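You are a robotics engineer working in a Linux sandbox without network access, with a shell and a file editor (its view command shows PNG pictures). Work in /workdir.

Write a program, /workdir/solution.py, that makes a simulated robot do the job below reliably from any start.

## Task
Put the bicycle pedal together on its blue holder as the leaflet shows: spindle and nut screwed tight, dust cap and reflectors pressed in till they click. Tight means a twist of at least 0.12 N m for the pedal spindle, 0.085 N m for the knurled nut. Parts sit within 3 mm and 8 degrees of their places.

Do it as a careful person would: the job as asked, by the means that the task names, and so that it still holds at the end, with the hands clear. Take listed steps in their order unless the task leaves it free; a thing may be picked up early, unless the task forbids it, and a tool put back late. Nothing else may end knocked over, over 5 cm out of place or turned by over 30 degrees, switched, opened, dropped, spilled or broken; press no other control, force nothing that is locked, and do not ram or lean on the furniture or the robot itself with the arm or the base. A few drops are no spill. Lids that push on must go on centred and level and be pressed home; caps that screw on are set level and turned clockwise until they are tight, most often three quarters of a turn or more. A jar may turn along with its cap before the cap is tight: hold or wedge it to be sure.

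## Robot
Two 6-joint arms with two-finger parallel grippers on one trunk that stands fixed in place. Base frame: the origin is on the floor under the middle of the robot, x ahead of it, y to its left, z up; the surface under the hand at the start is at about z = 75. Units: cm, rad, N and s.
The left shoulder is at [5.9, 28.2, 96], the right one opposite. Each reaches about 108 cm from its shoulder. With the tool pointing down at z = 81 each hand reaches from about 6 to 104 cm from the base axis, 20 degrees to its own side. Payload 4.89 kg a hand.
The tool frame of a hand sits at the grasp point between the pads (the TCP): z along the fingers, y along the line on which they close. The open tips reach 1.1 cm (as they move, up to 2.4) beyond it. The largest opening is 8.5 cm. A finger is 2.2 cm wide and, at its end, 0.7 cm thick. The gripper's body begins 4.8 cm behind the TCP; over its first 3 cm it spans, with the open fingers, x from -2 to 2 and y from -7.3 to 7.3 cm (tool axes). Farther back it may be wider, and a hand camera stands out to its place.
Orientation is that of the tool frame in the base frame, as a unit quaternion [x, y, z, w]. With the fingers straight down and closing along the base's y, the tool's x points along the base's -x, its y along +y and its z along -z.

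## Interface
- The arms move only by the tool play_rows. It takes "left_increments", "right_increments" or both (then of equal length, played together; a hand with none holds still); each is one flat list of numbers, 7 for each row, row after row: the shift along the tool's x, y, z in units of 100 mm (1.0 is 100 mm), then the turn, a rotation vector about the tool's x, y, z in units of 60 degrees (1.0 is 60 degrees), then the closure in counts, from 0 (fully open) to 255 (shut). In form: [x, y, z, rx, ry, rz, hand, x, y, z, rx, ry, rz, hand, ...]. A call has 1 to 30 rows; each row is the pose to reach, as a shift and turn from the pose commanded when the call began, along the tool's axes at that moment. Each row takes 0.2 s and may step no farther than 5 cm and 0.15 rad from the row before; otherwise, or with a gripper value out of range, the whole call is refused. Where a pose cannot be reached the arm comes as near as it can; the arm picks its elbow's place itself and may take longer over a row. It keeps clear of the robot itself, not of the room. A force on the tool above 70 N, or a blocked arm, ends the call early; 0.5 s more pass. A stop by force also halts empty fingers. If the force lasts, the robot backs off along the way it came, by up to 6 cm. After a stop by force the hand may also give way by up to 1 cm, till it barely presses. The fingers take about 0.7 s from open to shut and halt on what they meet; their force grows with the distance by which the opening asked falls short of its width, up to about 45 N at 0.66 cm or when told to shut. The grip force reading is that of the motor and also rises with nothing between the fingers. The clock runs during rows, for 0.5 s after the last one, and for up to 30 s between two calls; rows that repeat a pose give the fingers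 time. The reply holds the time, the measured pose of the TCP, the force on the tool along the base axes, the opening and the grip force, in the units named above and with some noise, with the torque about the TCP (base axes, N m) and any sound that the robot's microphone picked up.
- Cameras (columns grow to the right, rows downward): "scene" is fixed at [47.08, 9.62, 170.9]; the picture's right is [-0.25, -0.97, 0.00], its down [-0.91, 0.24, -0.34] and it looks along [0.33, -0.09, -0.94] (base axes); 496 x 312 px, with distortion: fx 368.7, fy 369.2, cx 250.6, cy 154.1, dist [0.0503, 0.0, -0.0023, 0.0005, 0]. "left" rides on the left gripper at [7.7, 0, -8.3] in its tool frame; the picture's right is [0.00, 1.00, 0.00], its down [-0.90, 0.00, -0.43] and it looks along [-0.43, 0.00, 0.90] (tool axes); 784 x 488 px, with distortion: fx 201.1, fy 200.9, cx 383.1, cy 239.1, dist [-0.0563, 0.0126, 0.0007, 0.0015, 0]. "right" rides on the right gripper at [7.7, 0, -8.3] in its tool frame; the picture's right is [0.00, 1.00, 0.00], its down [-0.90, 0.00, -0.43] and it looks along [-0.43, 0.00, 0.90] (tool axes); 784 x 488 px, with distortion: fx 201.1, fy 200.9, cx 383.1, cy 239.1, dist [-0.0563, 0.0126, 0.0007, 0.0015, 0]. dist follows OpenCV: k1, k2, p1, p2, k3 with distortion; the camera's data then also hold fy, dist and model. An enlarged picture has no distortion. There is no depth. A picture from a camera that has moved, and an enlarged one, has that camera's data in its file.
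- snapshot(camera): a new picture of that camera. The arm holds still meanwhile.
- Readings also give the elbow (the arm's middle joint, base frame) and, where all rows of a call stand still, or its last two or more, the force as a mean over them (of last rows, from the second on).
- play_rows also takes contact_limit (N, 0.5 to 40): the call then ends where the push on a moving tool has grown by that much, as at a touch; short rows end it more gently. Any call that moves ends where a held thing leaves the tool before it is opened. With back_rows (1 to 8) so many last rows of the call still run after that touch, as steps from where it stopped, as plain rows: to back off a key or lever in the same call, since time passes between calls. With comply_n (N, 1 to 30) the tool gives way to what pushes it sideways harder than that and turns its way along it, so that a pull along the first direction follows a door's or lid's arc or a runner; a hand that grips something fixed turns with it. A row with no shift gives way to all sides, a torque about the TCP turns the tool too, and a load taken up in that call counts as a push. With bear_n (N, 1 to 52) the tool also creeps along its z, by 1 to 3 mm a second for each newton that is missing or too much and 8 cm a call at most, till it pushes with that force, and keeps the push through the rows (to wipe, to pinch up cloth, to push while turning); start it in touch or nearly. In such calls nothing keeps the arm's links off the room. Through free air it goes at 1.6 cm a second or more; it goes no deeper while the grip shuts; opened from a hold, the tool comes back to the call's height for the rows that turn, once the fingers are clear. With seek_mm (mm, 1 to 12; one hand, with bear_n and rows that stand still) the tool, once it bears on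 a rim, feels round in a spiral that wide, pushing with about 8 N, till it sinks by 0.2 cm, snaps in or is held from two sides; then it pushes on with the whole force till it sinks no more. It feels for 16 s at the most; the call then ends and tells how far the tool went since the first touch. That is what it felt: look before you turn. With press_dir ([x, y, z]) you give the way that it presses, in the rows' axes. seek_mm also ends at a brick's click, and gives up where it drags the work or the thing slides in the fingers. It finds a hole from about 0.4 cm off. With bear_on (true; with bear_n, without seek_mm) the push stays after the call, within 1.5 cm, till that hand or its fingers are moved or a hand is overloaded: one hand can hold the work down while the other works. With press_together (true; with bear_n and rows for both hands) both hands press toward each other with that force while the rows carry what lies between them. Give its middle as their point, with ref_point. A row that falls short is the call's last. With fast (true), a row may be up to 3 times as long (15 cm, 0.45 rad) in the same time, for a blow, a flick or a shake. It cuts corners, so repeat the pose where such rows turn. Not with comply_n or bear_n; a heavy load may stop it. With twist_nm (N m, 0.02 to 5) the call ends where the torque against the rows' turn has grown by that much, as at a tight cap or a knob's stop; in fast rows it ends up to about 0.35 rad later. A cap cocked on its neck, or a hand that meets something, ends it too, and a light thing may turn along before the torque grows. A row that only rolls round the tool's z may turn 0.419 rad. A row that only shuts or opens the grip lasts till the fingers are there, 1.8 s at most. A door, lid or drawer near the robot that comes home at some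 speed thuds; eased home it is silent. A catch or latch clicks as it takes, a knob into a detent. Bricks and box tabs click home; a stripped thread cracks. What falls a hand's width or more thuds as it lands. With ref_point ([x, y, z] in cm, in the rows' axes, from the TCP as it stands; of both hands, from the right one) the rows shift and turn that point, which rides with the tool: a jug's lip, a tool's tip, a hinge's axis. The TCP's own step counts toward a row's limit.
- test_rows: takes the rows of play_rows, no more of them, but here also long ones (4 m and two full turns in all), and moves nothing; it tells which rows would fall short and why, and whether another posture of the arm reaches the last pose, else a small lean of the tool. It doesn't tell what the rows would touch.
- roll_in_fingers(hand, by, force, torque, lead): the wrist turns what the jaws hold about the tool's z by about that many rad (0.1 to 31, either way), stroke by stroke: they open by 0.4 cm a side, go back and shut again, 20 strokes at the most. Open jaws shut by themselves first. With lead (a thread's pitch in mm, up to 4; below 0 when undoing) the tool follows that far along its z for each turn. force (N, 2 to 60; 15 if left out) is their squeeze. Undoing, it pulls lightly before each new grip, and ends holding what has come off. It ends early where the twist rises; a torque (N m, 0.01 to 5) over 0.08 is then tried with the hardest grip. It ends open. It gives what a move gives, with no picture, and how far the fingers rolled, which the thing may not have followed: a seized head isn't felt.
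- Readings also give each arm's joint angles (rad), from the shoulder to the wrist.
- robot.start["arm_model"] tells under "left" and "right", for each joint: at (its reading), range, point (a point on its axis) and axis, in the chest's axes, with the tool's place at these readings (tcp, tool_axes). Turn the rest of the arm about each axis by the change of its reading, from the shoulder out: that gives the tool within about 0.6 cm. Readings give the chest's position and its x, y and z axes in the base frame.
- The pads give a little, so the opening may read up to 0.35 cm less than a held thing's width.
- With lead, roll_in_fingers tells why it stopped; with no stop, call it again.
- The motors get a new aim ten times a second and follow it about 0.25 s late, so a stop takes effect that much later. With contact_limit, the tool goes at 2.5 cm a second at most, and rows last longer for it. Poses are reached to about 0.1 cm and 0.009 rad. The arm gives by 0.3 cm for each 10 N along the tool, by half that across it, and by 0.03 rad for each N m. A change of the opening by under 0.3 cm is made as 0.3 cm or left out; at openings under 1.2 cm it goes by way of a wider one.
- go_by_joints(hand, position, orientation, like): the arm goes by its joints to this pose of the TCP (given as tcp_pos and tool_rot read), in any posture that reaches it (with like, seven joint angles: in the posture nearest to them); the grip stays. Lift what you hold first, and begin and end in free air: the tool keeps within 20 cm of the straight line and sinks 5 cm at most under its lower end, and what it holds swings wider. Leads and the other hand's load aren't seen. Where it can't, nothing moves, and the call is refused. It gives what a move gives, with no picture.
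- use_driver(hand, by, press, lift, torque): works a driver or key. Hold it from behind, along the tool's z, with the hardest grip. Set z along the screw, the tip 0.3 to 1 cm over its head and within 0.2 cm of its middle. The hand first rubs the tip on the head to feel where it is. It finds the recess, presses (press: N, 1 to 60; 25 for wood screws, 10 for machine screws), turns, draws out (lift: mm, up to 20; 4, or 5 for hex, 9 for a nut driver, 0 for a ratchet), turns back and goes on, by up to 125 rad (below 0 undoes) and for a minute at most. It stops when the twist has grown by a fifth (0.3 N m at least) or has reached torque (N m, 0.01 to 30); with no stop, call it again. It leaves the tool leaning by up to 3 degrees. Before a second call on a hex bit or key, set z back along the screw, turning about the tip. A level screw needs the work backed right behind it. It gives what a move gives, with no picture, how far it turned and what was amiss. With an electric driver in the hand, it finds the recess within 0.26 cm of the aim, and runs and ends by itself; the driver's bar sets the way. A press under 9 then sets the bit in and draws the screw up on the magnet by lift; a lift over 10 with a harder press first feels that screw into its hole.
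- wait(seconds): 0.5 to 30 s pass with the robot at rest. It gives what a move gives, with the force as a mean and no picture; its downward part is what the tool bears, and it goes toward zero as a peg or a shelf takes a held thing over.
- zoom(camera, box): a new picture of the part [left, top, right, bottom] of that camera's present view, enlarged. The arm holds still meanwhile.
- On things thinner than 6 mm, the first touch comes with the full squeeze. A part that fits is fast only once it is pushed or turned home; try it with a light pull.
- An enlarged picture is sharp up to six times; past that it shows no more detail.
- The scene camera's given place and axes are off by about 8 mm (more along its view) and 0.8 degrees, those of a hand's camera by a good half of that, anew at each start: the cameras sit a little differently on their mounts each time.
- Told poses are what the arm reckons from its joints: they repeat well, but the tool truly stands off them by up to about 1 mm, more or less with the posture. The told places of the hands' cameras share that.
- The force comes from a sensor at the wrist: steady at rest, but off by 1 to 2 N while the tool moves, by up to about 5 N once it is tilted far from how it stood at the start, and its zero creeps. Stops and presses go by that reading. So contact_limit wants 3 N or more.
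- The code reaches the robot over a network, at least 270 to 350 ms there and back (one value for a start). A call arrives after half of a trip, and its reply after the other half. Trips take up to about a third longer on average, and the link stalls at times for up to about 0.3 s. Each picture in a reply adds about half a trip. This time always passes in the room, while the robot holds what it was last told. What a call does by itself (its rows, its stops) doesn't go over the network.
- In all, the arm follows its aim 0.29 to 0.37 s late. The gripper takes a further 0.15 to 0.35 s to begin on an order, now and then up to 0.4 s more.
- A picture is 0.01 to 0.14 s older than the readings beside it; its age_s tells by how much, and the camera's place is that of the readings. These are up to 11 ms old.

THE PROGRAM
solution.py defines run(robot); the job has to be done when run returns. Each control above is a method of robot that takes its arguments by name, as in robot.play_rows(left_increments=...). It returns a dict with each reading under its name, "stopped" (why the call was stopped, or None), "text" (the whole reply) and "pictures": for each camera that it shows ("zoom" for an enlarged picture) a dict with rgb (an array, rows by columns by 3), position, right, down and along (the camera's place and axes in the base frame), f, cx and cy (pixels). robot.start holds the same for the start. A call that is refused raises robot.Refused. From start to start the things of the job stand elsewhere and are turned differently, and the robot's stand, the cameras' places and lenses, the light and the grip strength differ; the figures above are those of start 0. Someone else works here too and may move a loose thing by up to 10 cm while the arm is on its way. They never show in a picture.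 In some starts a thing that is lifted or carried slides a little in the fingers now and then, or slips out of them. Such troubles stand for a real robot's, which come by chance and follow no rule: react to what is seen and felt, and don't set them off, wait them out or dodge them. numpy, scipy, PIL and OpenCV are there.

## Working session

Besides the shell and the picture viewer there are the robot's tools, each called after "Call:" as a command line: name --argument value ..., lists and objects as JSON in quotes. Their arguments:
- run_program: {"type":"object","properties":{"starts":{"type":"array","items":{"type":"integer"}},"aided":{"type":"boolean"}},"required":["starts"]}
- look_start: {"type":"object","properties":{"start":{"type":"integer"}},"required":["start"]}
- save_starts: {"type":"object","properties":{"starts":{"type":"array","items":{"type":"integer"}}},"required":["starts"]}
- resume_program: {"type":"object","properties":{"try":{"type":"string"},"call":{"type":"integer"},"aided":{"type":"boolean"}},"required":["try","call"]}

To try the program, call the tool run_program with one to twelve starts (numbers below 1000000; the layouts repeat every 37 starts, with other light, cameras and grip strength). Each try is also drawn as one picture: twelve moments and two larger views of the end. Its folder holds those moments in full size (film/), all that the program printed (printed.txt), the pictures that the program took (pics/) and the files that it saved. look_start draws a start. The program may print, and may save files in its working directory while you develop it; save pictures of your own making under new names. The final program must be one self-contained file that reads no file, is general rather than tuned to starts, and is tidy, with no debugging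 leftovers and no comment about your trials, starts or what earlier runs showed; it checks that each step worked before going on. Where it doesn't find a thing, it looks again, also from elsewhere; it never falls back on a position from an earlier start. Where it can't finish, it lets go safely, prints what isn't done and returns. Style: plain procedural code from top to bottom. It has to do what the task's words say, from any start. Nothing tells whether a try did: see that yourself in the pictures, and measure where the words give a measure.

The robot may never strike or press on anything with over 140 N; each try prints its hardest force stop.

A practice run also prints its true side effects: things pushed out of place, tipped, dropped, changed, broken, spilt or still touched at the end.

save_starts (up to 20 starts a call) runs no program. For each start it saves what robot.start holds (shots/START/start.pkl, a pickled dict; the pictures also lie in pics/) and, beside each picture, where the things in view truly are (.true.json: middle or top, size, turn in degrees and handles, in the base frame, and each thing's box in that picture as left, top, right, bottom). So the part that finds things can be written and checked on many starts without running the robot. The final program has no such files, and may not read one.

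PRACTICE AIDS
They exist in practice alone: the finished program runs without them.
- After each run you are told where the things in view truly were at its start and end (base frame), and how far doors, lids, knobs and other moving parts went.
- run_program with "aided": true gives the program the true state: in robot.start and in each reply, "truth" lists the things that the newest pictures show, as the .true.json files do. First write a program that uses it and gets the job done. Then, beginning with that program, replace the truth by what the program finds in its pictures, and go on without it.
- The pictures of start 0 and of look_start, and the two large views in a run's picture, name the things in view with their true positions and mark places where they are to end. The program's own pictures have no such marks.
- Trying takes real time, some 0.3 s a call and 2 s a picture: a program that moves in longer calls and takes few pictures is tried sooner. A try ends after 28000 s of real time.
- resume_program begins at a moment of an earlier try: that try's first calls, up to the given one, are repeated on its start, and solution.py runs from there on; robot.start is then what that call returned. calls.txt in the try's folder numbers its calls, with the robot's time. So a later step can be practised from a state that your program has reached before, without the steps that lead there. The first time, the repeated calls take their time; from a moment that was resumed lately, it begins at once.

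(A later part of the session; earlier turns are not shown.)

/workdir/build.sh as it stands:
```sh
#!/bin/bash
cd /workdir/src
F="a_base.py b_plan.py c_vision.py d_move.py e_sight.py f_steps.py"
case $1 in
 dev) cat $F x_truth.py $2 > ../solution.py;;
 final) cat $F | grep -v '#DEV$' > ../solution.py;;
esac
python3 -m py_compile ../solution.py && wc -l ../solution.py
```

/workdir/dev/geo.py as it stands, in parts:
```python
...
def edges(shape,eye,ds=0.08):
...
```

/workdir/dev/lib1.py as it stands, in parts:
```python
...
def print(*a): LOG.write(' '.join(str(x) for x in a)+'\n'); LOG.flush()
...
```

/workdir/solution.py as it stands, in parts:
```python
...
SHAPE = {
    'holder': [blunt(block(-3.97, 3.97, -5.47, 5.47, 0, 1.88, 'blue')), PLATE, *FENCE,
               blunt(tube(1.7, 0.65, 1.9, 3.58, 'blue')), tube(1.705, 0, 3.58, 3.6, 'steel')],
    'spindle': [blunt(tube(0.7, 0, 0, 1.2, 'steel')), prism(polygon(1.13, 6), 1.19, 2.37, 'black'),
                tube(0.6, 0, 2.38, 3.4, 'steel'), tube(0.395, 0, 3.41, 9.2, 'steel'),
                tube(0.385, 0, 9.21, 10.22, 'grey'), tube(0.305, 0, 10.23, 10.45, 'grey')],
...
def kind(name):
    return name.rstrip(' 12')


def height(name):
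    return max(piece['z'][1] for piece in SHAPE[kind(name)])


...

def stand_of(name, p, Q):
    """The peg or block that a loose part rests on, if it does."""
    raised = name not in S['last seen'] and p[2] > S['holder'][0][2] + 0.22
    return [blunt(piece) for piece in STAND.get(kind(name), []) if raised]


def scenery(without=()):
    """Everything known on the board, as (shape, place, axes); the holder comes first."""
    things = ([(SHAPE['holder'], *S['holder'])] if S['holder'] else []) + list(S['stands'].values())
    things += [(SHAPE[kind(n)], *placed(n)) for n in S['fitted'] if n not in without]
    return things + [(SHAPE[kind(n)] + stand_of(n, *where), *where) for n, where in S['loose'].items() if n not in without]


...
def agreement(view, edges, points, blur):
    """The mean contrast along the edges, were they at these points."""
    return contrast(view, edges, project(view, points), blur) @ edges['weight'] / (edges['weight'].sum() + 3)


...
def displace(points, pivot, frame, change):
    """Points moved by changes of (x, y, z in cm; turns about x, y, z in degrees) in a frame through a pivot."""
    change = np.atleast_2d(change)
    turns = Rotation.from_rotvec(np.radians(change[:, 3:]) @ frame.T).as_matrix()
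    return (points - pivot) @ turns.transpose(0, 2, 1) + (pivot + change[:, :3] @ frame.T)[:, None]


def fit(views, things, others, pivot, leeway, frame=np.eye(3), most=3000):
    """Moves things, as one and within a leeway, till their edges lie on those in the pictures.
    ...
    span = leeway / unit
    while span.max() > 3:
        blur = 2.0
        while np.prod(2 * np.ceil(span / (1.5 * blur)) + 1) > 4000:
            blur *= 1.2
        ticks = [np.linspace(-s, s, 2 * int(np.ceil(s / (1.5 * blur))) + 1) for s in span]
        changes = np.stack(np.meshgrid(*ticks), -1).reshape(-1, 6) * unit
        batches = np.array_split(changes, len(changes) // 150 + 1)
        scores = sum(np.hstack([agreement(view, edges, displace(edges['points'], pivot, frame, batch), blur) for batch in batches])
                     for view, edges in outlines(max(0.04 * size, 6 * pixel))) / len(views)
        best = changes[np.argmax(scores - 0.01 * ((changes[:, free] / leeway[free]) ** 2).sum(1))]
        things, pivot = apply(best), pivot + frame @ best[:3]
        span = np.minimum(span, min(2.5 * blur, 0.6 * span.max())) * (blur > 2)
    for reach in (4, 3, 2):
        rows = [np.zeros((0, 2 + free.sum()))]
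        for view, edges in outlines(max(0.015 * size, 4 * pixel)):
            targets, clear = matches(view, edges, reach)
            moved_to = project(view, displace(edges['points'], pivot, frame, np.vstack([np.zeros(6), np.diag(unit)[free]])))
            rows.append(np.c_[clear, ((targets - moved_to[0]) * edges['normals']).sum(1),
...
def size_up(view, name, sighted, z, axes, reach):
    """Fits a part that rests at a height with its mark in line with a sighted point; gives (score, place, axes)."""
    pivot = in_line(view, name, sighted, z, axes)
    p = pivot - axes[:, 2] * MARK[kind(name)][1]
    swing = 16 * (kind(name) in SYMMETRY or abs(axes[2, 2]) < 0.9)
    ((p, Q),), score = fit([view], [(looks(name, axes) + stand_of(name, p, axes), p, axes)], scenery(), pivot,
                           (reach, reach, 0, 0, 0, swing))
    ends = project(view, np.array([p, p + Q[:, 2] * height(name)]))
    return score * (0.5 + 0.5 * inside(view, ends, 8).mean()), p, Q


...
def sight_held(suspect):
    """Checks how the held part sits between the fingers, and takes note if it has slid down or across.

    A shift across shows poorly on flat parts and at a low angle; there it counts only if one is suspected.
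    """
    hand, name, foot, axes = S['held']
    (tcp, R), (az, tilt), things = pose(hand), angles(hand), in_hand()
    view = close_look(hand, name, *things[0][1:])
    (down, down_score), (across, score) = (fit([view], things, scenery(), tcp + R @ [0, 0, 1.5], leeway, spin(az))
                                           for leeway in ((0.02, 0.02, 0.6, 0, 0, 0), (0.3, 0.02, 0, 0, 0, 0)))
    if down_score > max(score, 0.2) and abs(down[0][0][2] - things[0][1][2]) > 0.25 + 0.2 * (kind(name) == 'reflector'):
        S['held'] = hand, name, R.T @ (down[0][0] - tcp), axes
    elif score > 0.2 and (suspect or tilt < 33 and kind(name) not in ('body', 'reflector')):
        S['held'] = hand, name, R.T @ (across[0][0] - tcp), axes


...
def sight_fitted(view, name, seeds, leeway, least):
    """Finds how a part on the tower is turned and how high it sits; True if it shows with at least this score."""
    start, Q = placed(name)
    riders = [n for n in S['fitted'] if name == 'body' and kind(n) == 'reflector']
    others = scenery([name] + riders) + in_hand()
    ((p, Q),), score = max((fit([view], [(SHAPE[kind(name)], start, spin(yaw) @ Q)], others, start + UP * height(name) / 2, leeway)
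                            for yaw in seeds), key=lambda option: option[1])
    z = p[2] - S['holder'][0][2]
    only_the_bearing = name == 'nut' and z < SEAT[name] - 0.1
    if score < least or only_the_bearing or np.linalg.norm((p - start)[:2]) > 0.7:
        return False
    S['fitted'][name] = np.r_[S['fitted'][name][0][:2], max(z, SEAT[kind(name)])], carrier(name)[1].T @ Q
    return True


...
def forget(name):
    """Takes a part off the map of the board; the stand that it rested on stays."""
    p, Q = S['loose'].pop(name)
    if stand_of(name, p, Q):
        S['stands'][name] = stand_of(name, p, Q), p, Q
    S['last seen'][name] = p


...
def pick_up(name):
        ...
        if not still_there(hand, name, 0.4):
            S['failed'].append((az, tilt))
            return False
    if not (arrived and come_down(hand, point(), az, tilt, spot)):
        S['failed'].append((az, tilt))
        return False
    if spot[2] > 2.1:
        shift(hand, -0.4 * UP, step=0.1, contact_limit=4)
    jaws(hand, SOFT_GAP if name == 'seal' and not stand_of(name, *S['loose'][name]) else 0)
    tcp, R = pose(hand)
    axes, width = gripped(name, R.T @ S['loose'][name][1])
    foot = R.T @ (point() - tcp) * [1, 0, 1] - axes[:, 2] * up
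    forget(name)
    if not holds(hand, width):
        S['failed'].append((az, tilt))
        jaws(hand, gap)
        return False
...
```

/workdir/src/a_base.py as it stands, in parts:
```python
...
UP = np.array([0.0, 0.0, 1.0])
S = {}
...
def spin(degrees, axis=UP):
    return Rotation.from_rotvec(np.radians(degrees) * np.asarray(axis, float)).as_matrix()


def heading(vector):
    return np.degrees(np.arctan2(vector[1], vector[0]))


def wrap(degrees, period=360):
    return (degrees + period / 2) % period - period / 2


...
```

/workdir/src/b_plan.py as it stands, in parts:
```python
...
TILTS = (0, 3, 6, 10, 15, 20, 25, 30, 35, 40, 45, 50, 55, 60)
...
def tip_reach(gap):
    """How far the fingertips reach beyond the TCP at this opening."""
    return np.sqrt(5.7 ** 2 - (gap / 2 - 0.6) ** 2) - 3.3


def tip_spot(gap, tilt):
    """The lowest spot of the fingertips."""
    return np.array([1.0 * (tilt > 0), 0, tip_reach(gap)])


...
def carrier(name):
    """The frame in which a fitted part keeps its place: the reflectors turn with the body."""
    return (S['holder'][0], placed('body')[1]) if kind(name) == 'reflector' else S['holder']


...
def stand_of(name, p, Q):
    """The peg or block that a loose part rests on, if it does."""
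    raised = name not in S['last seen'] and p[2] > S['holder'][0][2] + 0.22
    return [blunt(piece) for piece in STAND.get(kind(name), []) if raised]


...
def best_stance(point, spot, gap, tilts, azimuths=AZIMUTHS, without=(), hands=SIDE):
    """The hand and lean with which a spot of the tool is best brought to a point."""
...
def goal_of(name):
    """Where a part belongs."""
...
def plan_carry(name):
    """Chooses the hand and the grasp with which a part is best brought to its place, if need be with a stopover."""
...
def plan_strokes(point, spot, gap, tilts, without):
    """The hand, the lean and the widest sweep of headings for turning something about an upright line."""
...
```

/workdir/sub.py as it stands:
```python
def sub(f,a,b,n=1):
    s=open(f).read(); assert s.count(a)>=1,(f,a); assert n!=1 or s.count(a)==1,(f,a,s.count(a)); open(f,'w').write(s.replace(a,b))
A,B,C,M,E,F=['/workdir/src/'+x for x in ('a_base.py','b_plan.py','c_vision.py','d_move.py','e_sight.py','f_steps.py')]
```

```bash
cd /workdir; cat > t26.py <<'E'
from off import *
# plan existence for every step over holder places
REL={'seal':(-6,22,1.0),'large bearing':(3,29,0.8),'small bearing':(-6,-13,0.8),'spindle':(3,15,0.6),'nut':(-6,-21,0.6),'reflector 1':(3.5,-30,0.4),'reflector 2':(8.5,-30,0.4)}
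for hx in map(float,sys.argv[1].split(',')):
  for hy in (-11,-6,-1,4,9,14):
    S.update(stands={},loose={},fitted={},hulls=S.get('hulls',{}),busy='left',held=None,slots=[-1,1],board={'left':76.2,'right':76.2},mistakes=[],failed=[])
    S.update({'last seen':{},'top end':{}})
    h=np.array([hx,hy,76.2]); S['holder']=(h,np.eye(3))
    for n,r in REL.items(): S['loose'][n]=(h+r,spin(90) if 'refl' in n else np.eye(3))
    S['loose'].update({'sleeve':(np.array([96,hy+10,76.2]),np.eye(3)),'body':(np.array([96,hy-13,76.2]),spin(30)),'cap':(h+[-11,-5,0],np.eye(3))})
    out=[]
    for n in ['spindle','seal','large bearing','sleeve','body','small bearing','nut','cap','reflector 1','reflector 2']:
        pl=plan_carry(n)
        out.append(f'{n[:5]}:'+('NONE' if pl is None else f"{pl[0][0]}{'' if pl[1] else 'STOP'}{pl[5]}"))
        p,Q=goal_of(n); hp,ax=carrier(n) 
        S['stands'][n]=(stand_of(n,*S['loose'][n]),*S['loose'][n]) if stand_of(n,*S['loose'][n]) else ([],h,np.eye(3))
        if not S['stands'][n][0]: del S['stands'][n]
        S['loose'].pop(n); S['fitted'][n]=(ax.T@(p-hp),ax.T@Q)
        if n=='spindle':
            a=plan_strokes(p+UP*9.3,lambda t:np.array([0,0,1.2]),2.0,TILTS[:8],['spindle'])
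            b=plan_strokes(h+UP*4.3,lambda t:np.array([0.7,0,tip_reach(2.0)-0.35]),3.2,(30,35),['spindle'])
            out.append(f'[{a and a[2]-a[3]},{b and b[2]-b[3]}]')
        if n=='nut':
            a=plan_strokes(p+UP*0.6,lambda t:np.array([0.6*(t>6),0,2.0]),2.6,TILTS[:8],list(S['fitted'])); out.append(f'[{a and a[2]-a[3]}]')
        if 'refl' in n:
            az=wrap(heading(Q[:,1])+np.array([0,180])); az=az[np.abs(az)<150]
            st=best_stance(p+UP*5,lambda t:tip_spot(0,t),0,TILTS,az,[m for m in S['fitted'] if m!='cap']); out.append(f'[{st and st[2]}]'); S['slots'].pop(0)
    print(hx,f'{hy:3d}',' '.join(out),flush=True)
E
(python3 t26.py 79,84 > /tmp/a.txt 2>&1) & python3 t26.py 89,94 > /tmp/b.txt 2>&1; wait; cat /tmp/a.txt /tmp/b.txt
```

```text
79.0 -11 spind:r3 [240.0,240.0] seal:l25 large:l20 sleev:r25 body:r10 small:r0 nut:r0 [240.0] cap:r0 refle:r0 [0] refle:r0 [0]
79.0  -6 spind:l0 [240.0,240.0] seal:l25 large:l20 sleev:l20 body:r15 small:r0 nut:r0 [240.0] cap:l0 refle:r0 [0] refle:r0 [0]
79.0  -1 spind:l0 [240.0,220.0] seal:l25 large:l20 sleev:l20 body:r15 small:l0 nut:r0 [240.0] cap:l0 refle:r0 [0] refle:r0 [0]
79.0   4 spind:l0 [240.0,240.0] seal:l25 large:l20 sleev:l15 body:r20 small:l0 nut:r0 [240.0] cap:l0 refle:r0 [0] refle:r3 [0]
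79.0   9 spind:l0 [240.0,240.0] seal:l25 large:l20 sleev:l10 body:r20 small:l0 nut:l0 [240.0] cap:l0 refle:r0 [0] refle:r10 [0]
79.0  14 spind:l0 [240.0,240.0] seal:l25 large:l20 sleev:l10 body:r25 small:l0 nut:l0 [240.0] cap:l0 refle:r6 [0] refle:r20 [0]
84.0 -11 spind:r10 [240.0,220.0] seal:l25 large:l20 sleev:r25 body:r10 small:r0 nut:r0 [240.0] cap:r0 refle:r0 [0] refle:r0 [0]
84.0  -6 spind:l10 [240.0,210.0] seal:l25 large:l20 sleev:l20 body:r10 small:r0 nut:r0 [240.0] cap:r0 refle:r0 [0] refle:r3 [0]
84.0  -1 spind:l3 [240.0,180.0] seal:l25 large:l20 sleev:l20 body:r15 small:r0 nut:r0 [240.0] cap:r0 refle:r0 [0] refle:r6 [0]
84.0   4 spind:l0 [240.0,210.0] seal:l25 large:l20 sleev:l15 body:r20 small:l0 nut:r6 [240.0] cap:l0 refle:r3 [0] refle:r15 [0]
84.0   9 spind:l0 [240.0,220.0] seal:l25 large:l20 sleev:l10 body:r25 small:l0 nut:l3 [240.0] cap:l0 refle:r10 [0] refle:r20 [0]
84.0  14 spind:l0 [240.0,240.0] seal:l25 large:l20 sleev:l10 body:r30 small:l0 nut:l0 [240.0] cap:l0 refle:r15 [0] refle:r30 [0]
89.0 -11 spind:r20 [240.0,180.0] seal:l25 large:l25 sleev:r25 body:r10 small:r0 nut:r0 [240.0] cap:r0 refle:r0 [0] refle:r10 [6]
89.0  -6 spind:l20 [150.0,170.0] seal:l25 large:l20 sleev:l20 body:r15 small:r6 nut:r6 [140.0] cap:r6 refle:r3 [0] refle:r10 [10]
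89.0  -1 spind:l15 [110.0,140.0] seal:l25 large:l20 sleev:l20 body:r20 small:r10 nut:r10 [130.0] cap:r10 refle:r6 [6] refle:r15 [10]
89.0   4 spind:l6 [150.0,170.0] seal:l25 large:l20 sleev:l15 body:r25 small:l10 nut:r15 [150.0] cap:l6 refle:r15 [15] refle:r25 [6]
89.0   9 spind:l3 [240.0,180.0] seal:l25 large:l20 sleev:l10 body:r30 small:l3 nut:l10 [240.0] cap:l3 refle:r20 [10] refle:r35 [0]
89.0  14 spind:l0 [240.0,190.0] seal:l25 large:l20 sleev:l10 body:l35 small:l0 nut:l6 [240.0] cap:l0 refle:r25 [0] refle:r45 [0]
94.0 -11 spind:r30 [140.0,140.0] seal:r25 large:l40 sleev:r25 body:r15 small:r10 nut:r10 [120.0] cap:r10 refle:r10 [10] refle:r20 [15]
94.0  -6 spind:l30 [100.0,130.0] seal:l25 large:l30 sleev:l30 body:r15 small:r15 nut:r15 [110.0] cap:r15 refle:r15 [15] refle:r20 [20]
94.0  -1 spind:l25 [90.0,100.0] seal:l25 large:l25 sleev:l20 body:r20 small:r20 nut:r20 [90.0] cap:r20 refle:r20 [20] refle:r30 [20]
94.0   4 spind:l20 [110.0,120.0] seal:l25 large:l20 sleev:l20 body:r25 small:l20 nut:l30 [100.0] cap:l15 refle:r25 [25] refle:r35 [15]
94.0   9 spind:l15 [120.0,140.0] seal:l25 large:l20 sleev:l15 body:r30 small:l15 nut:l20 [120.0] cap:l10 refle:r30 [20] refle:r50 [10]
94.0  14 spind:l10 [130.0,150.0] seal:l25 large:l20 sleev:l10 body:l45 small:l10 nut:l15 [120.0] cap:l10 refle:r40 [15] refle:rSTOP30 [10]
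```

```bash
cd /workdir; sed -n '832p;1272p' solution.py; python3 - <<'E'
from sub import *
sub(E,"""    hand, name, foot, axes = S['held']
    (tcp, R), (az, tilt), things""","""    hand, name, _, axes = S['held']
    (tcp, R), (az, tilt), things""")
sub(B,"def stand_of(name, p, Q):","def stand_of(name, p):")
sub(B,"stand_of(n, *where)","stand_of(n, where[0])")
sub(C,"stand_of(name, p, axes)","stand_of(name, p)")
sub(E,"stand_of(name, p, Q)","stand_of(name, p)")
sub(F,"""    if stand_of(name, p, Q):
        S['stands'][name] = stand_of(name, p, Q), p, Q""","""    if stand_of(name, p):
        S['stands'][name] = stand_of(name, p), p, Q""")
sub(F,"stand_of(name, *S['loose'][name])","stand_of(name, S['loose'][name][0])")
sub(C,"""        scores = sum(np.hstack([agreement(view, edges, displace(edges['points'], pivot, frame, batch), blur) for batch in batches])
""","""        scores = sum(np.hstack([agreement(view, edges, displace(edges['points'], pivot, frame, batch), blur)
                                for batch in batches])
""")
sub(E,"""    ((p, Q),), score = max((fit([view], [(SHAPE[kind(name)], start, spin(yaw) @ Q)], others, start + UP * height(name) / 2, leeway)
                            for yaw in seeds), key=lambda option: option[1])""","""    middle = start + UP * height(name) / 2
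    ((p, Q),), score = max((fit([view], [(SHAPE[kind(name)], start, spin(yaw) @ Q)], others, middle, leeway) for yaw in seeds),
                           key=lambda option: option[1])""")
E
grep -n "stand_of" src/*.py | cut -c1-170; ./build.sh final
```

```text
        scores = sum(np.hstack([agreement(view, edges, displace(edges['points'], pivot, frame, batch), blur) for batch in batches])
    ((p, Q),), score = max((fit([view], [(SHAPE[kind(name)], start, spin(yaw) @ Q)], others, start + UP * height(name) / 2, leeway)
src/b_plan.py:75:def stand_of(name, p):
src/b_plan.py:85:    return things + [(SHAPE[kind(n)] + stand_of(n, where[0]), *where) for n, where in S['loose'].items() if n not in without]
src/c_vision.py:359:    ((p, Q),), score = fit([view], [(looks(name, axes) + stand_of(name, p), p, axes)], scenery(), pivot,
src/e_sight.py:134:        shape = SHAPE[name] + stand_of(name, p)
src/f_steps.py:20:    if stand_of(name, p):
src/f_steps.py:21:        S['stands'][name] = stand_of(name, p), p, Q
src/f_steps.py:95:    jaws(hand, SOFT_GAP if name == 'seal' and not stand_of(name, S['loose'][name][0]) else 0)
1839 ../solution.py
```

Call:
run_program --starts '[20,21,22,23,24,25,26,27,28,29]'

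```text
start 20: the program ran to its end; ended at 269 s after 110 calls; force stops 0; side effects: none; picture: runs/042_start20/film.png
truly, at the start (base frame, cm): seal ring middle [78.0, 21.0, 77.4], turned -90.0 degrees; large bearing middle [87.0, 28.0, 77.4], turned -90.0 degrees; spacer sleeve middle [102.8, -3.7, 77.1], turned -126.0 degrees; pedal body middle [99.8, 12.3, 79.2], turned -75.0 degrees; small bearing middle [78.0, -14.0, 77.4], turned -90.0 degrees; pedal spindle middle [87.0, 14.0, 82.0], turned -90.0 degrees; knurled nut middle [78.0, -22.0, 77.2], turned -90.0 degrees; dust cap middle [68.1, -10.3, 77.2], turned 36.0 degrees; pedal reflector middle [87.5, -31.0, 79.1], turned -90.0 degrees; pedal reflector middle [92.5, -31.0, 79.1], turned -90.0 degrees
truly, at the end (base frame, cm): seal ring middle [78.0, 21.0, 77.4], turned -90.0 degrees; large bearing middle [87.0, 28.0, 77.4], turned -90.0 degrees; spacer sleeve middle [102.8, -3.7, 77.1], turned -126.0 degrees; pedal body middle [99.8, 12.3, 79.2], turned -75.0 degrees; small bearing middle [78.0, -14.0, 77.4], turned -90.0 degrees; pedal spindle middle [87.0, 14.0, 82.0], turned -90.0 degrees; knurled nut middle [78.0, -22.0, 77.2], turned -90.0 degrees; dust cap middle [68.1, -10.3, 77.2], turned 36.0 degrees; pedal reflector middle [87.5, -31.0, 79.1], turned -90.0 degrees; pedal reflector middle [92.5, -31.0, 79.1], turned -90.0 degrees
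Stopped: the sleeve is nowhere to be seen where a hand could take it. Not done: finding the parts, spindle, seal ring, large bearing, sleeve, body, small bearing, nut, dust cap, body in line, first reflector, second reflector, last check of the body.

start 21: the program ran to its end; ended at 834 s after 421 calls; force stops 0; side effects: none; picture: runs/042_start21/film.png
truly, at the start (base frame, cm): seal ring middle [78.0, 26.0, 77.4], turned -90.0 degrees; large bearing middle [87.0, 33.0, 77.4], turned -90.0 degrees; spacer sleeve middle [82.6, 23.2, 78.7], turned -33.0 degrees; pedal body middle [94.0, -5.0, 79.2], turned 47.0 degrees; small bearing middle [78.0, -9.0, 77.4], turned -90.0 degrees; pedal spindle middle [87.0, 19.0, 82.0], turned -90.0 degrees; knurled nut middle [78.0, -17.0, 77.2], turned -90.0 degrees; dust cap middle [72.9, -22.2, 77.2], turned 95.0 degrees; pedal reflector middle [87.5, -26.0, 79.1], turned -90.0 degrees; pedal reflector middle [92.5, -26.0, 79.1], turned -90.0 degrees
truly, at the end (base frame, cm): seal ring middle [84.1, 3.9, 81.2], turned -79.0 degrees; large bearing middle [84.1, 3.9, 81.8], turned -115.0 degrees; spacer sleeve middle [84.1, 3.9, 84.6], turned -41.0 degrees; pedal body middle [84.2, 3.9, 84.5], turned 91.0 degrees; small bearing middle [84.1, 3.9, 87.6], turned -115.0 degrees; pedal spindle middle [84.1, 3.9, 83.9], turned -62.0 degrees; knurled nut middle [84.1, 3.9, 88.5], turned -32.0 degrees; dust cap middle [84.2, 3.9, 88.6], turned 95.0 degrees; pedal reflector middle [84.2, -0.6, 84.8], turned -91.0 degrees; pedal reflector middle [84.1, 8.3, 84.8], turned -89.0 degrees
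The pedal is assembled.

start 22: the program ran to its end; ended at 1040 s after 474 calls; force stops 0; side effects: none; picture: runs/042_start22/film.png
truly, at the start (base frame, cm): seal ring middle [83.0, 16.0, 77.4], turned -90.0 degrees; large bearing middle [92.0, 23.0, 77.4], turned -90.0 degrees; spacer sleeve middle [91.2, -16.2, 78.7], turned -120.0 degrees; pedal body middle [100.8, -14.5, 79.2], turned -8.0 degrees; small bearing middle [83.0, -19.0, 77.4], turned -90.0 degrees; pedal spindle middle [92.0, 9.0, 82.0], turned -90.0 degrees; knurled nut middle [83.0, -27.0, 77.2], turned -90.0 degrees; dust cap middle [80.6, -31.5, 77.2], turned 139.0 degrees; pedal reflector middle [92.5, -36.0, 79.1], turned -90.0 degrees; pedal reflector middle [97.5, -36.0, 79.1], turned -90.0 degrees; pedal holder middle [89.0, -6.0, 78.0], turned -90.0 degrees; pedal project board middle [89.0, -6.0, 76.7], turned -90.0 degrees
truly, at the end (base frame, cm): seal ring middle [89.0, -6.1, 81.2], turned -94.0 degrees; large bearing middle [89.0, -6.1, 81.8], turned -143.0 degrees; pedal body middle [89.0, -6.1, 84.5], turned 89.0 degrees; small bearing middle [89.0, -6.1, 87.6], turned -104.0 degrees; pedal spindle middle [89.0, -6.1, 83.9], turned -88.0 degrees; knurled nut middle [89.0, -6.1, 88.5], turned -47.0 degrees; dust cap middle [89.0, -6.1, 88.6], turned 141.0 degrees; pedal reflector middle [89.0, -10.5, 84.8], turned -90.0 degrees; pedal reflector middle [89.0, -1.7, 84.8], turned -90.0 degrees
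The pedal is assembled.

start 23: the program ran to its end; ended at 876 s after 442 calls; force stops 0; side effects: none; picture: runs/042_start23/film.png
truly, at the start (base frame, cm): seal ring middle [78.0, 21.0, 77.4], turned -90.0 degrees; large bearing middle [87.0, 28.0, 77.4], turned -90.0 degrees; spacer sleeve middle [97.5, 1.0, 78.7], turned -144.0 degrees; pedal body middle [98.0, -6.5, 79.2], turned -68.0 degrees; small bearing middle [78.0, -14.0, 77.4], turned -90.0 degrees; pedal spindle middle [87.0, 14.0, 82.0], turned -90.0 degrees; knurled nut middle [78.0, -22.0, 77.2], turned -90.0 degrees; dust cap middle [72.1, -34.9, 77.2], turned 123.0 degrees; pedal reflector middle [87.5, -31.0, 79.1], turned -90.0 degrees; pedal reflector middle [92.5, -31.0, 79.1], turned -90.0 degrees; pedal holder middle [84.0, -1.0, 78.0], turned -90.0 degrees
truly, at the end (base frame, cm): seal ring middle [84.0, -1.0, 81.2], turned -74.0 degrees; large bearing middle [84.0, -1.0, 81.8], turned -130.0 degrees; spacer sleeve middle [84.0, -1.0, 84.6], turned -94.0 degrees; pedal body middle [84.0, -1.0, 84.6], turned -89.0 degrees; small bearing middle [84.0, -0.9, 87.6], turned -114.0 degrees; pedal spindle middle [84.0, -1.0, 83.9], turned -72.0 degrees; knurled nut middle [84.0, -1.0, 88.5], turned -55.0 degrees; dust cap middle [84.0, -1.0, 88.6], turned 134.0 degrees; pedal reflector middle [84.0, 3.4, 84.8], turned -90.0 degrees; pedal reflector middle [84.1, -5.4, 84.8], turned -89.0 degrees
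The pedal is assembled.

start 24: the program ran to its end; ended at 792 s after 408 calls; force stops 0; side effects: none; picture: runs/042_start24/film.png
truly, at the start (base frame, cm): seal ring middle [78.0, 21.0, 77.4], turned -90.0 degrees; large bearing middle [87.0, 28.0, 77.4], turned -90.0 degrees; spacer sleeve middle [79.4, 11.6, 78.7], turned -115.0 degrees; pedal body middle [86.6, -18.8, 79.2], turned 142.0 degrees; small bearing middle [78.0, -14.0, 77.4], turned -90.0 degrees; pedal spindle middle [87.0, 14.0, 82.0], turned -90.0 degrees; knurled nut middle [78.0, -22.0, 77.2], turned -90.0 degrees; dust cap middle [73.7, -34.3, 77.2], turned 17.0 degrees; pedal reflector middle [87.5, -31.0, 79.1], turned -90.0 degrees; pedal reflector middle [92.5, -31.0, 79.1], turned -90.0 degrees
truly, at the end (base frame, cm): seal ring middle [84.0, -1.0, 81.2], turned -99.0 degrees; large bearing middle [84.0, -1.0, 81.8], turned -117.0 degrees; spacer sleeve middle [84.0, -0.9, 84.7], turned -122.0 degrees; pedal body middle [84.0, -1.0, 84.5], turned -92.0 degrees; small bearing middle [84.0, -0.9, 87.6], turned -117.0 degrees; pedal spindle middle [84.0, -0.9, 83.9], turned -74.0 degrees; knurled nut middle [84.0, -0.9, 88.5], turned -57.0 degrees; dust cap middle [84.0, -1.0, 88.6], turned 18.0 degrees; pedal reflector middle [84.2, 3.5, 84.8], turned -92.0 degrees; pedal reflector middle [83.9, -5.4, 84.8], turned -92.0 degrees
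The pedal is assembled.

start 25: the program ran to its end; ended at 997 s after 479 calls; force stops 0; side effects: none; picture: runs/042_start25/film.png
truly, at the start (base frame, cm): seal ring middle [78.0, 26.0, 77.4], turned -90.0 degrees; large bearing middle [87.0, 33.0, 77.4], turned -90.0 degrees; spacer sleeve middle [95.6, 0.4, 78.7], turned 120.0 degrees; pedal body middle [82.5, -15.5, 79.2], turned 91.0 degrees; small bearing middle [78.0, -9.0, 77.4], turned -90.0 degrees; pedal spindle middle [87.0, 19.0, 82.0], turned -90.0 degrees; knurled nut middle [78.0, -17.0, 77.2], turned -90.0 degrees; dust cap middle [68.8, -11.3, 77.2], turned 113.0 degrees; pedal reflector middle [87.5, -26.0, 79.1], turned -90.0 degrees; pedal reflector middle [92.5, -26.0, 79.1], turned -90.0 degrees; pedal holder middle [84.0, 4.0, 78.0], turned -90.0 degrees
truly, at the end (base frame, cm): seal ring middle [84.0, 3.8, 81.2], turned -101.0 degrees; large bearing middle [84.0, 3.9, 81.8], turned -112.0 degrees; spacer sleeve middle [84.0, 3.9, 84.7], turned 164.0 degrees; pedal body middle [84.1, 3.9, 84.6], turned 89.0 degrees; pedal spindle middle [84.0, 3.9, 83.9], turned -62.0 degrees; knurled nut middle [84.0, 3.9, 88.5], turned -40.0 degrees; dust cap middle [84.1, 3.9, 88.6], turned 110.0 degrees; pedal reflector middle [84.1, 8.3, 84.8], turned -90.0 degrees; pedal reflector middle [84.0, -0.6, 84.8], turned -91.0 degrees
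The pedal is assembled.

start 26: the program ran to its end; ended at 555 s after 264 calls; force stops 0; side effects: none; picture: runs/042_start26/film.png
truly, at the start (base frame, cm): seal ring middle [78.0, 26.0, 77.4], turned -90.0 degrees; large bearing middle [87.0, 33.0, 77.4], turned -90.0 degrees; spacer sleeve middle [99.0, -0.2, 78.7], turned 168.0 degrees; pedal body middle [96.0, -16.0, 79.2], turned -43.0 degrees; small bearing middle [78.0, -9.0, 77.4], turned -90.0 degrees; pedal spindle middle [87.0, 19.0, 82.0], turned -90.0 degrees; knurled nut middle [78.0, -17.0, 77.2], turned -90.0 degrees; dust cap middle [73.9, -32.0, 77.2], turned -116.0 degrees; pedal reflector middle [87.5, -26.0, 79.1], turned -90.0 degrees; pedal reflector middle [92.5, -26.0, 79.1], turned -90.0 degrees
truly, at the end (base frame, cm): seal ring middle [84.0, 4.0, 81.2], turned -100.0 degrees; large bearing middle [84.0, 4.0, 81.8], turned -96.0 degrees; spacer sleeve middle [101.9, -1.0, 76.4], turned 56.0 degrees; pedal body middle [96.0, -16.0, 79.2], turned -43.0 degrees; small bearing middle [78.0, -9.0, 77.4], turned -90.0 degrees; pedal spindle middle [84.0, 4.0, 83.9], turned -60.0 degrees; knurled nut middle [78.0, -17.0, 77.2], turned -90.0 degrees; dust cap middle [73.9, -32.0, 77.2], turned -117.0 degrees; pedal reflector middle [87.5, -26.0, 79.1], turned -90.0 degrees; pedal reflector middle [92.5, -26.0, 79.1], turned -90.0 degrees
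Stopped: the sleeve is nowhere to be seen where a hand could take it. Not done: sleeve, body, small bearing, nut, dust cap, body in line, first reflector, second reflector, last check of the body.

start 27: the program ran to its end; ended at 814 s after 419 calls; force stops 0; side effects: none; picture: runs/042_start27/film.png
truly, at the start (base frame, cm): seal ring middle [78.0, 36.0, 77.4], turned -90.0 degrees; large bearing middle [87.0, 43.0, 77.4], turned -90.0 degrees; spacer sleeve middle [90.6, 17.2, 78.7], turned -138.0 degrees; pedal body middle [95.1, 2.7, 79.2], turned 136.0 degrees; small bearing middle [78.0, 1.0, 77.4], turned -90.0 degrees; pedal spindle middle [87.0, 29.0, 82.0], turned -90.0 degrees; knurled nut middle [78.0, -7.0, 77.2], turned -90.0 degrees; dust cap middle [72.4, -8.1, 77.2], turned -152.0 degrees; pedal reflector middle [87.5, -16.0, 79.1], turned -90.0 degrees; pedal reflector middle [92.5, -16.0, 79.1], turned -90.0 degrees
truly, at the end (base frame, cm): seal ring middle [84.0, 13.9, 81.2], turned -107.0 degrees; large bearing middle [84.0, 13.9, 81.8], turned -99.0 degrees; spacer sleeve middle [84.0, 14.0, 84.6], turned -135.0 degrees; pedal body middle [84.0, 13.9, 84.6], turned 89.0 degrees; pedal spindle middle [84.0, 13.9, 83.9], turned -62.0 degrees; knurled nut middle [84.0, 13.9, 88.5], turned -59.0 degrees; dust cap middle [84.0, 13.9, 88.6], turned -151.0 degrees; pedal reflector middle [84.1, 18.4, 84.8], turned -91.0 degrees; pedal reflector middle [84.0, 9.5, 84.8], turned -92.0 degrees
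The pedal is assembled.

start 28: the program ran to its end; ended at 785 s after 412 calls; force stops 0; side effects: none; picture: runs/042_start28/film.png
truly, at the start (base frame, cm): seal ring middle [78.0, 26.0, 77.4], turned -90.0 degrees; large bearing middle [87.0, 33.0, 77.4], turned -90.0 degrees; spacer sleeve middle [89.4, 13.9, 78.7], turned 40.0 degrees; pedal body middle [85.2, -8.2, 79.2], turned 142.0 degrees; small bearing middle [78.0, -9.0, 77.4], turned -90.0 degrees; pedal spindle middle [87.0, 19.0, 82.0], turned -90.0 degrees; knurled nut middle [78.0, -17.0, 77.2], turned -90.0 degrees; dust cap middle [76.3, 5.9, 77.2], turned 80.0 degrees; pedal reflector middle [87.5, -26.0, 79.1], turned -90.0 degrees; pedal reflector middle [92.5, -26.0, 79.1], turned -90.0 degrees; pedal holder middle [84.0, 4.0, 78.0], turned -90.0 degrees; pedal project board middle [84.0, 4.0, 76.7], turned -90.0 degrees
truly, at the end (base frame, cm): seal ring middle [84.1, 3.9, 81.2], turned -98.0 degrees; large bearing middle [84.1, 3.9, 81.8], turned -115.0 degrees; spacer sleeve middle [84.1, 3.9, 84.7], turned 35.0 degrees; pedal body middle [84.1, 3.9, 84.5], turned 90.0 degrees; small bearing middle [84.1, 3.9, 87.6], turned -114.0 degrees; pedal spindle middle [84.1, 3.9, 83.9], turned -66.0 degrees; knurled nut middle [84.1, 3.9, 88.5], turned -42.0 degrees; dust cap middle [84.1, 3.9, 88.6], turned 80.0 degrees; pedal reflector middle [84.1, -0.5, 84.8], turned -91.0 degrees; pedal reflector middle [84.2, 8.4, 84.8], turned -90.0 degrees
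The pedal is assembled.

start 29: the program ran to its end; ended at 887 s after 424 calls; force stops 0; side effects: none; picture: runs/042_start29/film.png
truly, at the start (base frame, cm): seal ring middle [78.0, 26.0, 77.4], turned -90.0 degrees; large bearing middle [87.0, 33.0, 77.4], turned -90.0 degrees; spacer sleeve middle [90.2, -5.7, 78.7], turned -123.0 degrees; pedal body middle [94.3, -15.7, 79.2], turned -152.0 degrees; small bearing middle [78.0, -9.0, 77.4], turned -90.0 degrees; pedal spindle middle [87.0, 19.0, 82.0], turned -90.0 degrees; knurled nut middle [78.0, -17.0, 77.2], turned -90.0 degrees; dust cap middle [68.5, -11.7, 77.2], turned 169.0 degrees; pedal reflector middle [87.5, -26.0, 79.1], turned -90.0 degrees; pedal reflector middle [92.5, -26.0, 79.1], turned -90.0 degrees; pedal holder middle [84.0, 4.0, 78.0], turned -90.0 degrees; pedal project board middle [84.0, 4.0, 76.7], turned -90.0 degrees
truly, at the end (base frame, cm): seal ring middle [84.1, 3.9, 81.2], turned -99.0 degrees; large bearing middle [84.1, 4.0, 81.8], turned -113.0 degrees; spacer sleeve middle [84.1, 4.0, 84.6], turned -114.0 degrees; pedal body middle [84.1, 4.0, 84.5], turned -90.0 degrees; small bearing middle [84.1, 4.0, 87.6], turned -115.0 degrees; pedal spindle middle [84.1, 4.0, 83.9], turned -55.0 degrees; knurled nut middle [84.1, 4.0, 88.5], turned -38.0 degrees; dust cap middle [84.1, 4.0, 88.6], turned 166.0 degrees; pedal reflector middle [84.1, -0.5, 84.8], turned -93.0 degrees; pedal reflector middle [84.1, 8.4, 84.8], turned -90.0 degrees
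The pedal is assembled.
```

Call:
look_start --start 20

```text
time_s: 0.0
left_tcp_pos: [51.87, 21.25, 110.26]
left_tool_rot: [0.0, 1.0, 0.0, 0.0]
left_force: [0.0, 0.0, 0.0]
left_moment: [0.0, 0.0, 0.0]
left_grip_width: 8.52
left_grasp_force: 0.0
left_joint angles: [0.155, -0.01, 0.0, 1.686, 1.674, 1.571, 0.155]
left_elbow: [5.41, 41.4, 138.52]
right_tcp_pos: [66.43, -43.48, 106.5]
right_tool_rot: [0.0, 1.0, 0.0, 0.0]
right_force: [0.0, 0.0, 0.0]
right_moment: [0.0, 0.0, 0.0]
right_grip_width: 8.52
right_grasp_force: 0.0
right_joint angles: [-0.248, 0.244, 0.0, 1.494, 1.74, 1.571, -0.248]
right_elbow: [16.1, -43.8, 137.19]
chest position: [0.0, -0.01, 95.99]
chest axes: [[1.0, 0.0, 0.0], [0.0, 1.0, 0.0], [0.0, 0.0, 1.0]]
pictures: runs/043_start20/pics/000_scene.png, runs/043_start20/pics/000_right.png, runs/043_start20/pics/000_left.png
```

View /workdir/runs/042_start26/film.png

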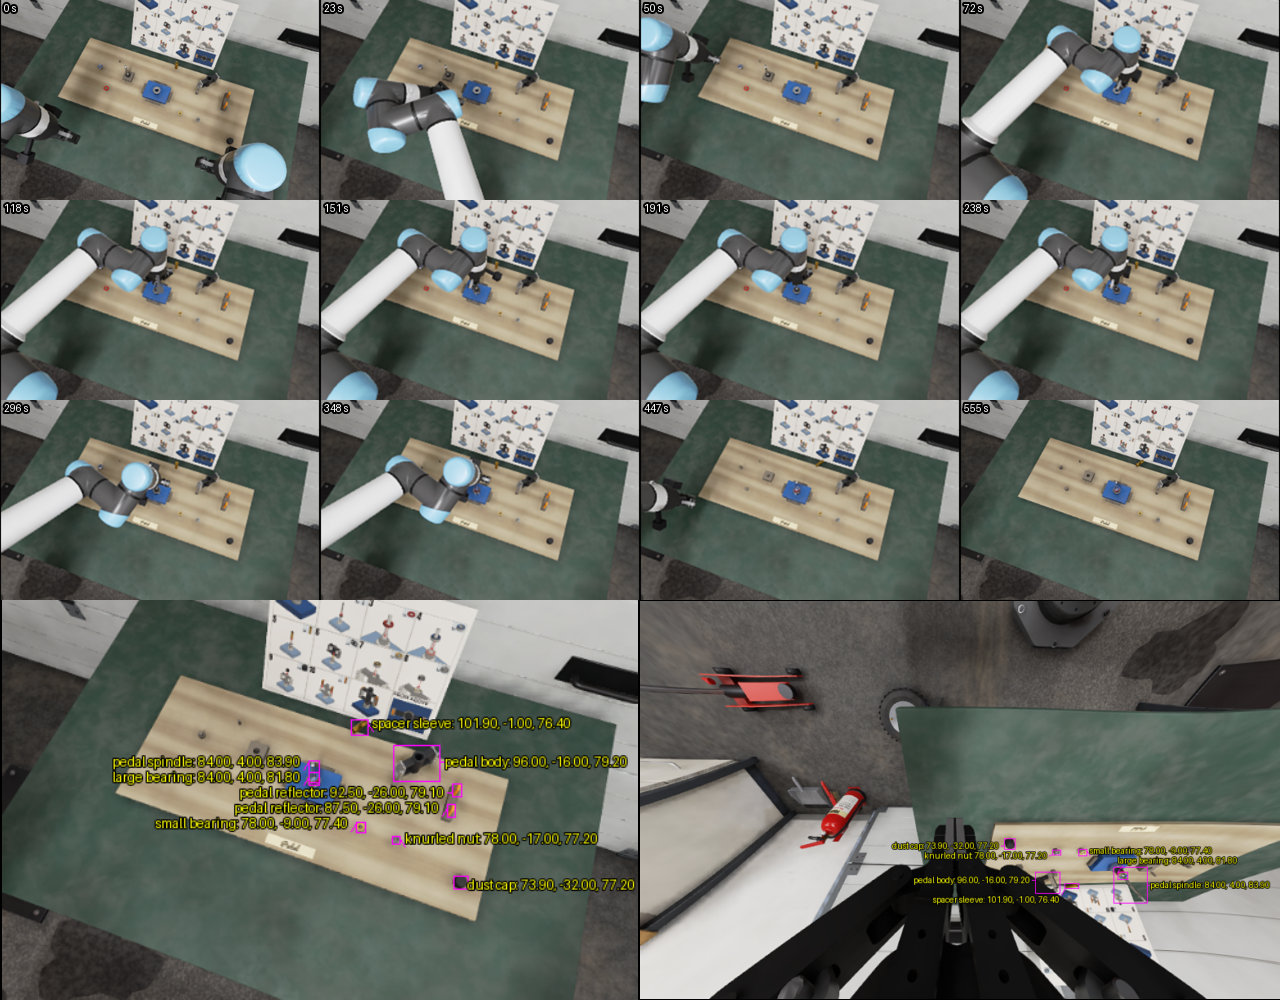

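```bash
cd /workdir; sed -n '160,200p' runs/042_start26/calls.txt | cut -c1-220; ls runs/042_start26 runs/042_start26/pics | tr '\n' ' ' | sed 's/[0-9]*_[a-z]*\.json //g'
```

```text
160 323.0 s play_rows
161 326.5 s play_rows
162 326.8 s zoom
163 327.6 s zoom
164 330.1 s play_rows
165 335.4 s play_rows
166 337.1 s play_rows
167 340.8 s play_rows
168 342.8 s play_rows
169 344.6 s play_rows
170 345.8 s play_rows
171 346.1 s zoom
172 348.2 s play_rows
173 349.4 s play_rows
174 353.5 s play_rows
175 355.4 s play_rows
176 357.9 s play_rows
177 360.5 s play_rows
178 363.0 s play_rows
179 365.6 s play_rows
180 366.7 s play_rows
181 367.9 s play_rows
182 369.1 s play_rows
183 370.8 s play_rows
184 372.7 s play_rows
185 374.5 s play_rows
186 374.8 s zoom
187 376.2 s play_rows
188 378.2 s play_rows
189 378.5 s zoom
190 380.3 s play_rows
191 382.2 s play_rows
192 384.2 s play_rows
193 385.4 s play_rows
194 385.7 s zoom
195 387.7 s play_rows
196 388.8 s play_rows
197 389.1 s zoom
198 389.8 s zoom
199 391.8 s play_rows
200 392.1 s zoom
runs/042_start26: calls.txt film film.png pics printed.txt solution.py  runs/042_start26/pics: 000_left.png 000_right.png 000_scene.png 003_zoom.png 006_zoom.png 009_zoom.png 012_zoom.png 014_zoom.png 019_zoom.png 022_zoom.png 024_zoom.png 027_zoom.png 031_zoom.png 034_zoom.png 036_zoom.png 039_zoom.png 044_zoom.png 046_zoom.png 049_zoom.png 051_zoom.png 055_zoom.png 058_zoom.png 064_zoom.png 065_zoom.png 074_zoom.png 079_zoom.png 136_zoom.png 137_zoom.png 169_zoom.png 172_zoom.png 176_zoom.png 178_zoom.png 183_zoom.png 187_zoom.png 190_zoom.png 194_zoom.png 195_zoom.png 204_zoom.png 221_zoom.png 224_zoom.png 229_zoom.png 233_zoom.png 234_zoom.png 236_zoom.png 238_zoom.png 240_zoom.png 242_zoom.png 245_zoom.png 247_zoom.png 249_zoom.png 252_zoom.png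 255_zoom.png 257_zoom.png 260_zoom.png 263_zoom.png 266_zoom.png 268_zoom.png 270_zoom.png 273_zoom.png 275_zoom.png 278_zoom.png 281_zoom.png 284_zoom.png 286_zoom.png 288_zoom.png 292_zoom.png 295_zoom.png 297_zoom.png 299_zoom.png 302_zoom.png 304_zoom.png 
```

```bash
cd /workdir; python3 - <<'E'
import cv2,numpy as np
def m(files,out,cols=3,w=520):
    ims=[]
    for f in files:
        im=cv2.imread(f)[::-1,::-1].copy() if 'scene' not in f else cv2.imread(f); im=cv2.resize(im,(w,int(w*488/784))); cv2.putText(im,f.split('/')[-1],(5,20),0,0.6,(0,255,255),2); ims.append(im)
    while len(ims)%cols: ims.append(0*ims[0])
    cv2.imwrite(out,np.vstack([np.hstack(ims[i:i+cols]) for i in range(0,len(ims),cols)]))
m([f'runs/042_start26/pics/{n}_zoom.png' for n in (221,224,229,233,236,238)],'pics/a.png')
import glob
fs=sorted(glob.glob('runs/042_start20/pics/*zoom.png')); print([f[-12:-9] for f in fs])
E
sed -n '183,205p' runs/042_start26/calls.txt | tr '\n' ';'
```

```text
['004', '006', '009', '012', '014', '019', '021', '024', '027', '031', '034', '036', '039', '044', '046', '049', '051', '054', '056', '059', '062', '065', '067', '071', '075', '077', '080', '082', '086', '089', '092', '094', '096', '099', '102', '104', '108', '111', '114', '116', '119', '123', '125', '127', '130', '133', '135']
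183 370.8 s play_rows;184 372.7 s play_rows;185 374.5 s play_rows;186 374.8 s zoom;187 376.2 s play_rows;188 378.2 s play_rows;189 378.5 s zoom;190 380.3 s play_rows;191 382.2 s play_rows;192 384.2 s play_rows;193 385.4 s play_rows;194 385.7 s zoom;195 387.7 s play_rows;196 388.8 s play_rows;197 389.1 s zoom;198 389.8 s zoom;199 391.8 s play_rows;200 392.1 s zoom;201 394.2 s play_rows;202 394.5 s zoom;203 397.8 s play_rows;204 398.1 s zoom;205 403.3 s play_rows;
```

View /workdir/pics/a.png

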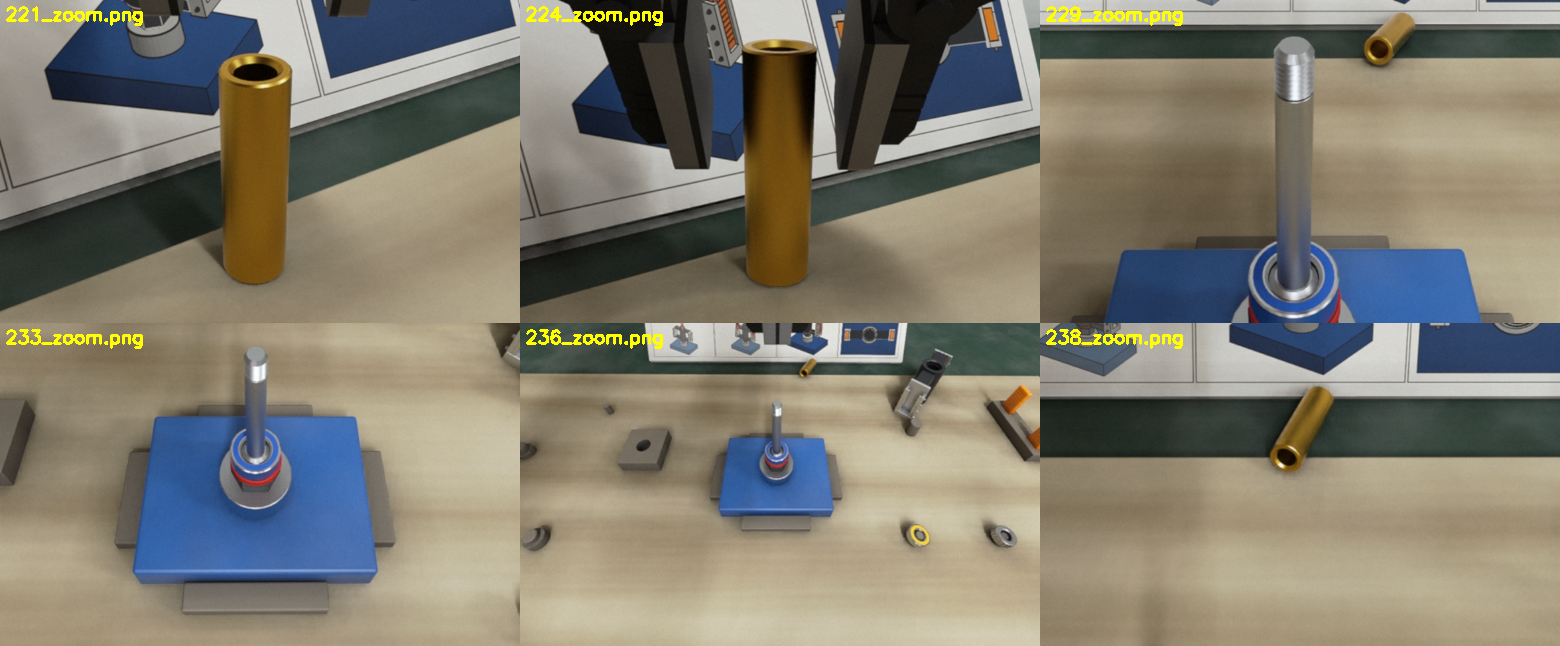

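View /workdir/runs/043_start20/pics/000_scene.png

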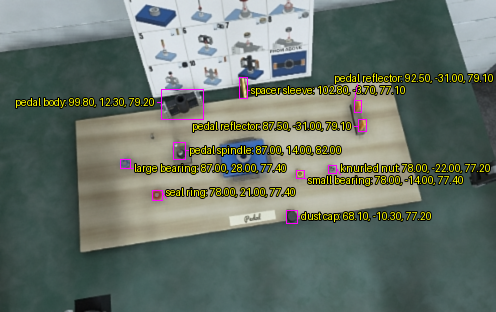

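```bash
cd /workdir; cat > m2.py <<'E'
import cv2,numpy as np
def m(files,out,cols=3,w=520):
    ims=[]
    for f in files:
        im=cv2.imread(f)[::-1,::-1].copy() if 'scene' not in f else cv2.imread(f); im=cv2.resize(im,(w,int(w*488/784))); cv2.putText(im,f.split('/')[-1],(5,20),0,0.6,(0,255,255),2); ims.append(im)
    while len(ims)%cols: ims.append(0*ims[0])
    cv2.imwrite(out,np.vstack([np.hstack(ims[i:i+cols]) for i in range(0,len(ims),cols)]))
E
python3 -c "
from m2 import *
m([f'runs/042_start20/pics/{n:03d}_zoom.png' for n in (6,31,54,56,59,62,86,89,92,94,96,99)],'pics/a.png',4,440)"; cat runs/043_start20/pics/000_scene.json | head -c 600; ls runs/043_start20/pics
```

```text
{"position": [55.77, 0.85, 177.25], "right": [-0.1545, -0.988, 0.0], "down": [-0.9487, 0.1484, -0.2791], "along": [0.2757, -0.0431, -0.9603], "f": 414.0, "cx": 250.6, "cy": 154.1, "fy": 414.6, "dist": [0.0503, 0.0, -0.0023, 0.0005, 0], "model": "radial", "age_s": 0.028}000_left.json
000_left.png
000_right.json
000_right.png
000_scene.json
000_scene.png
```

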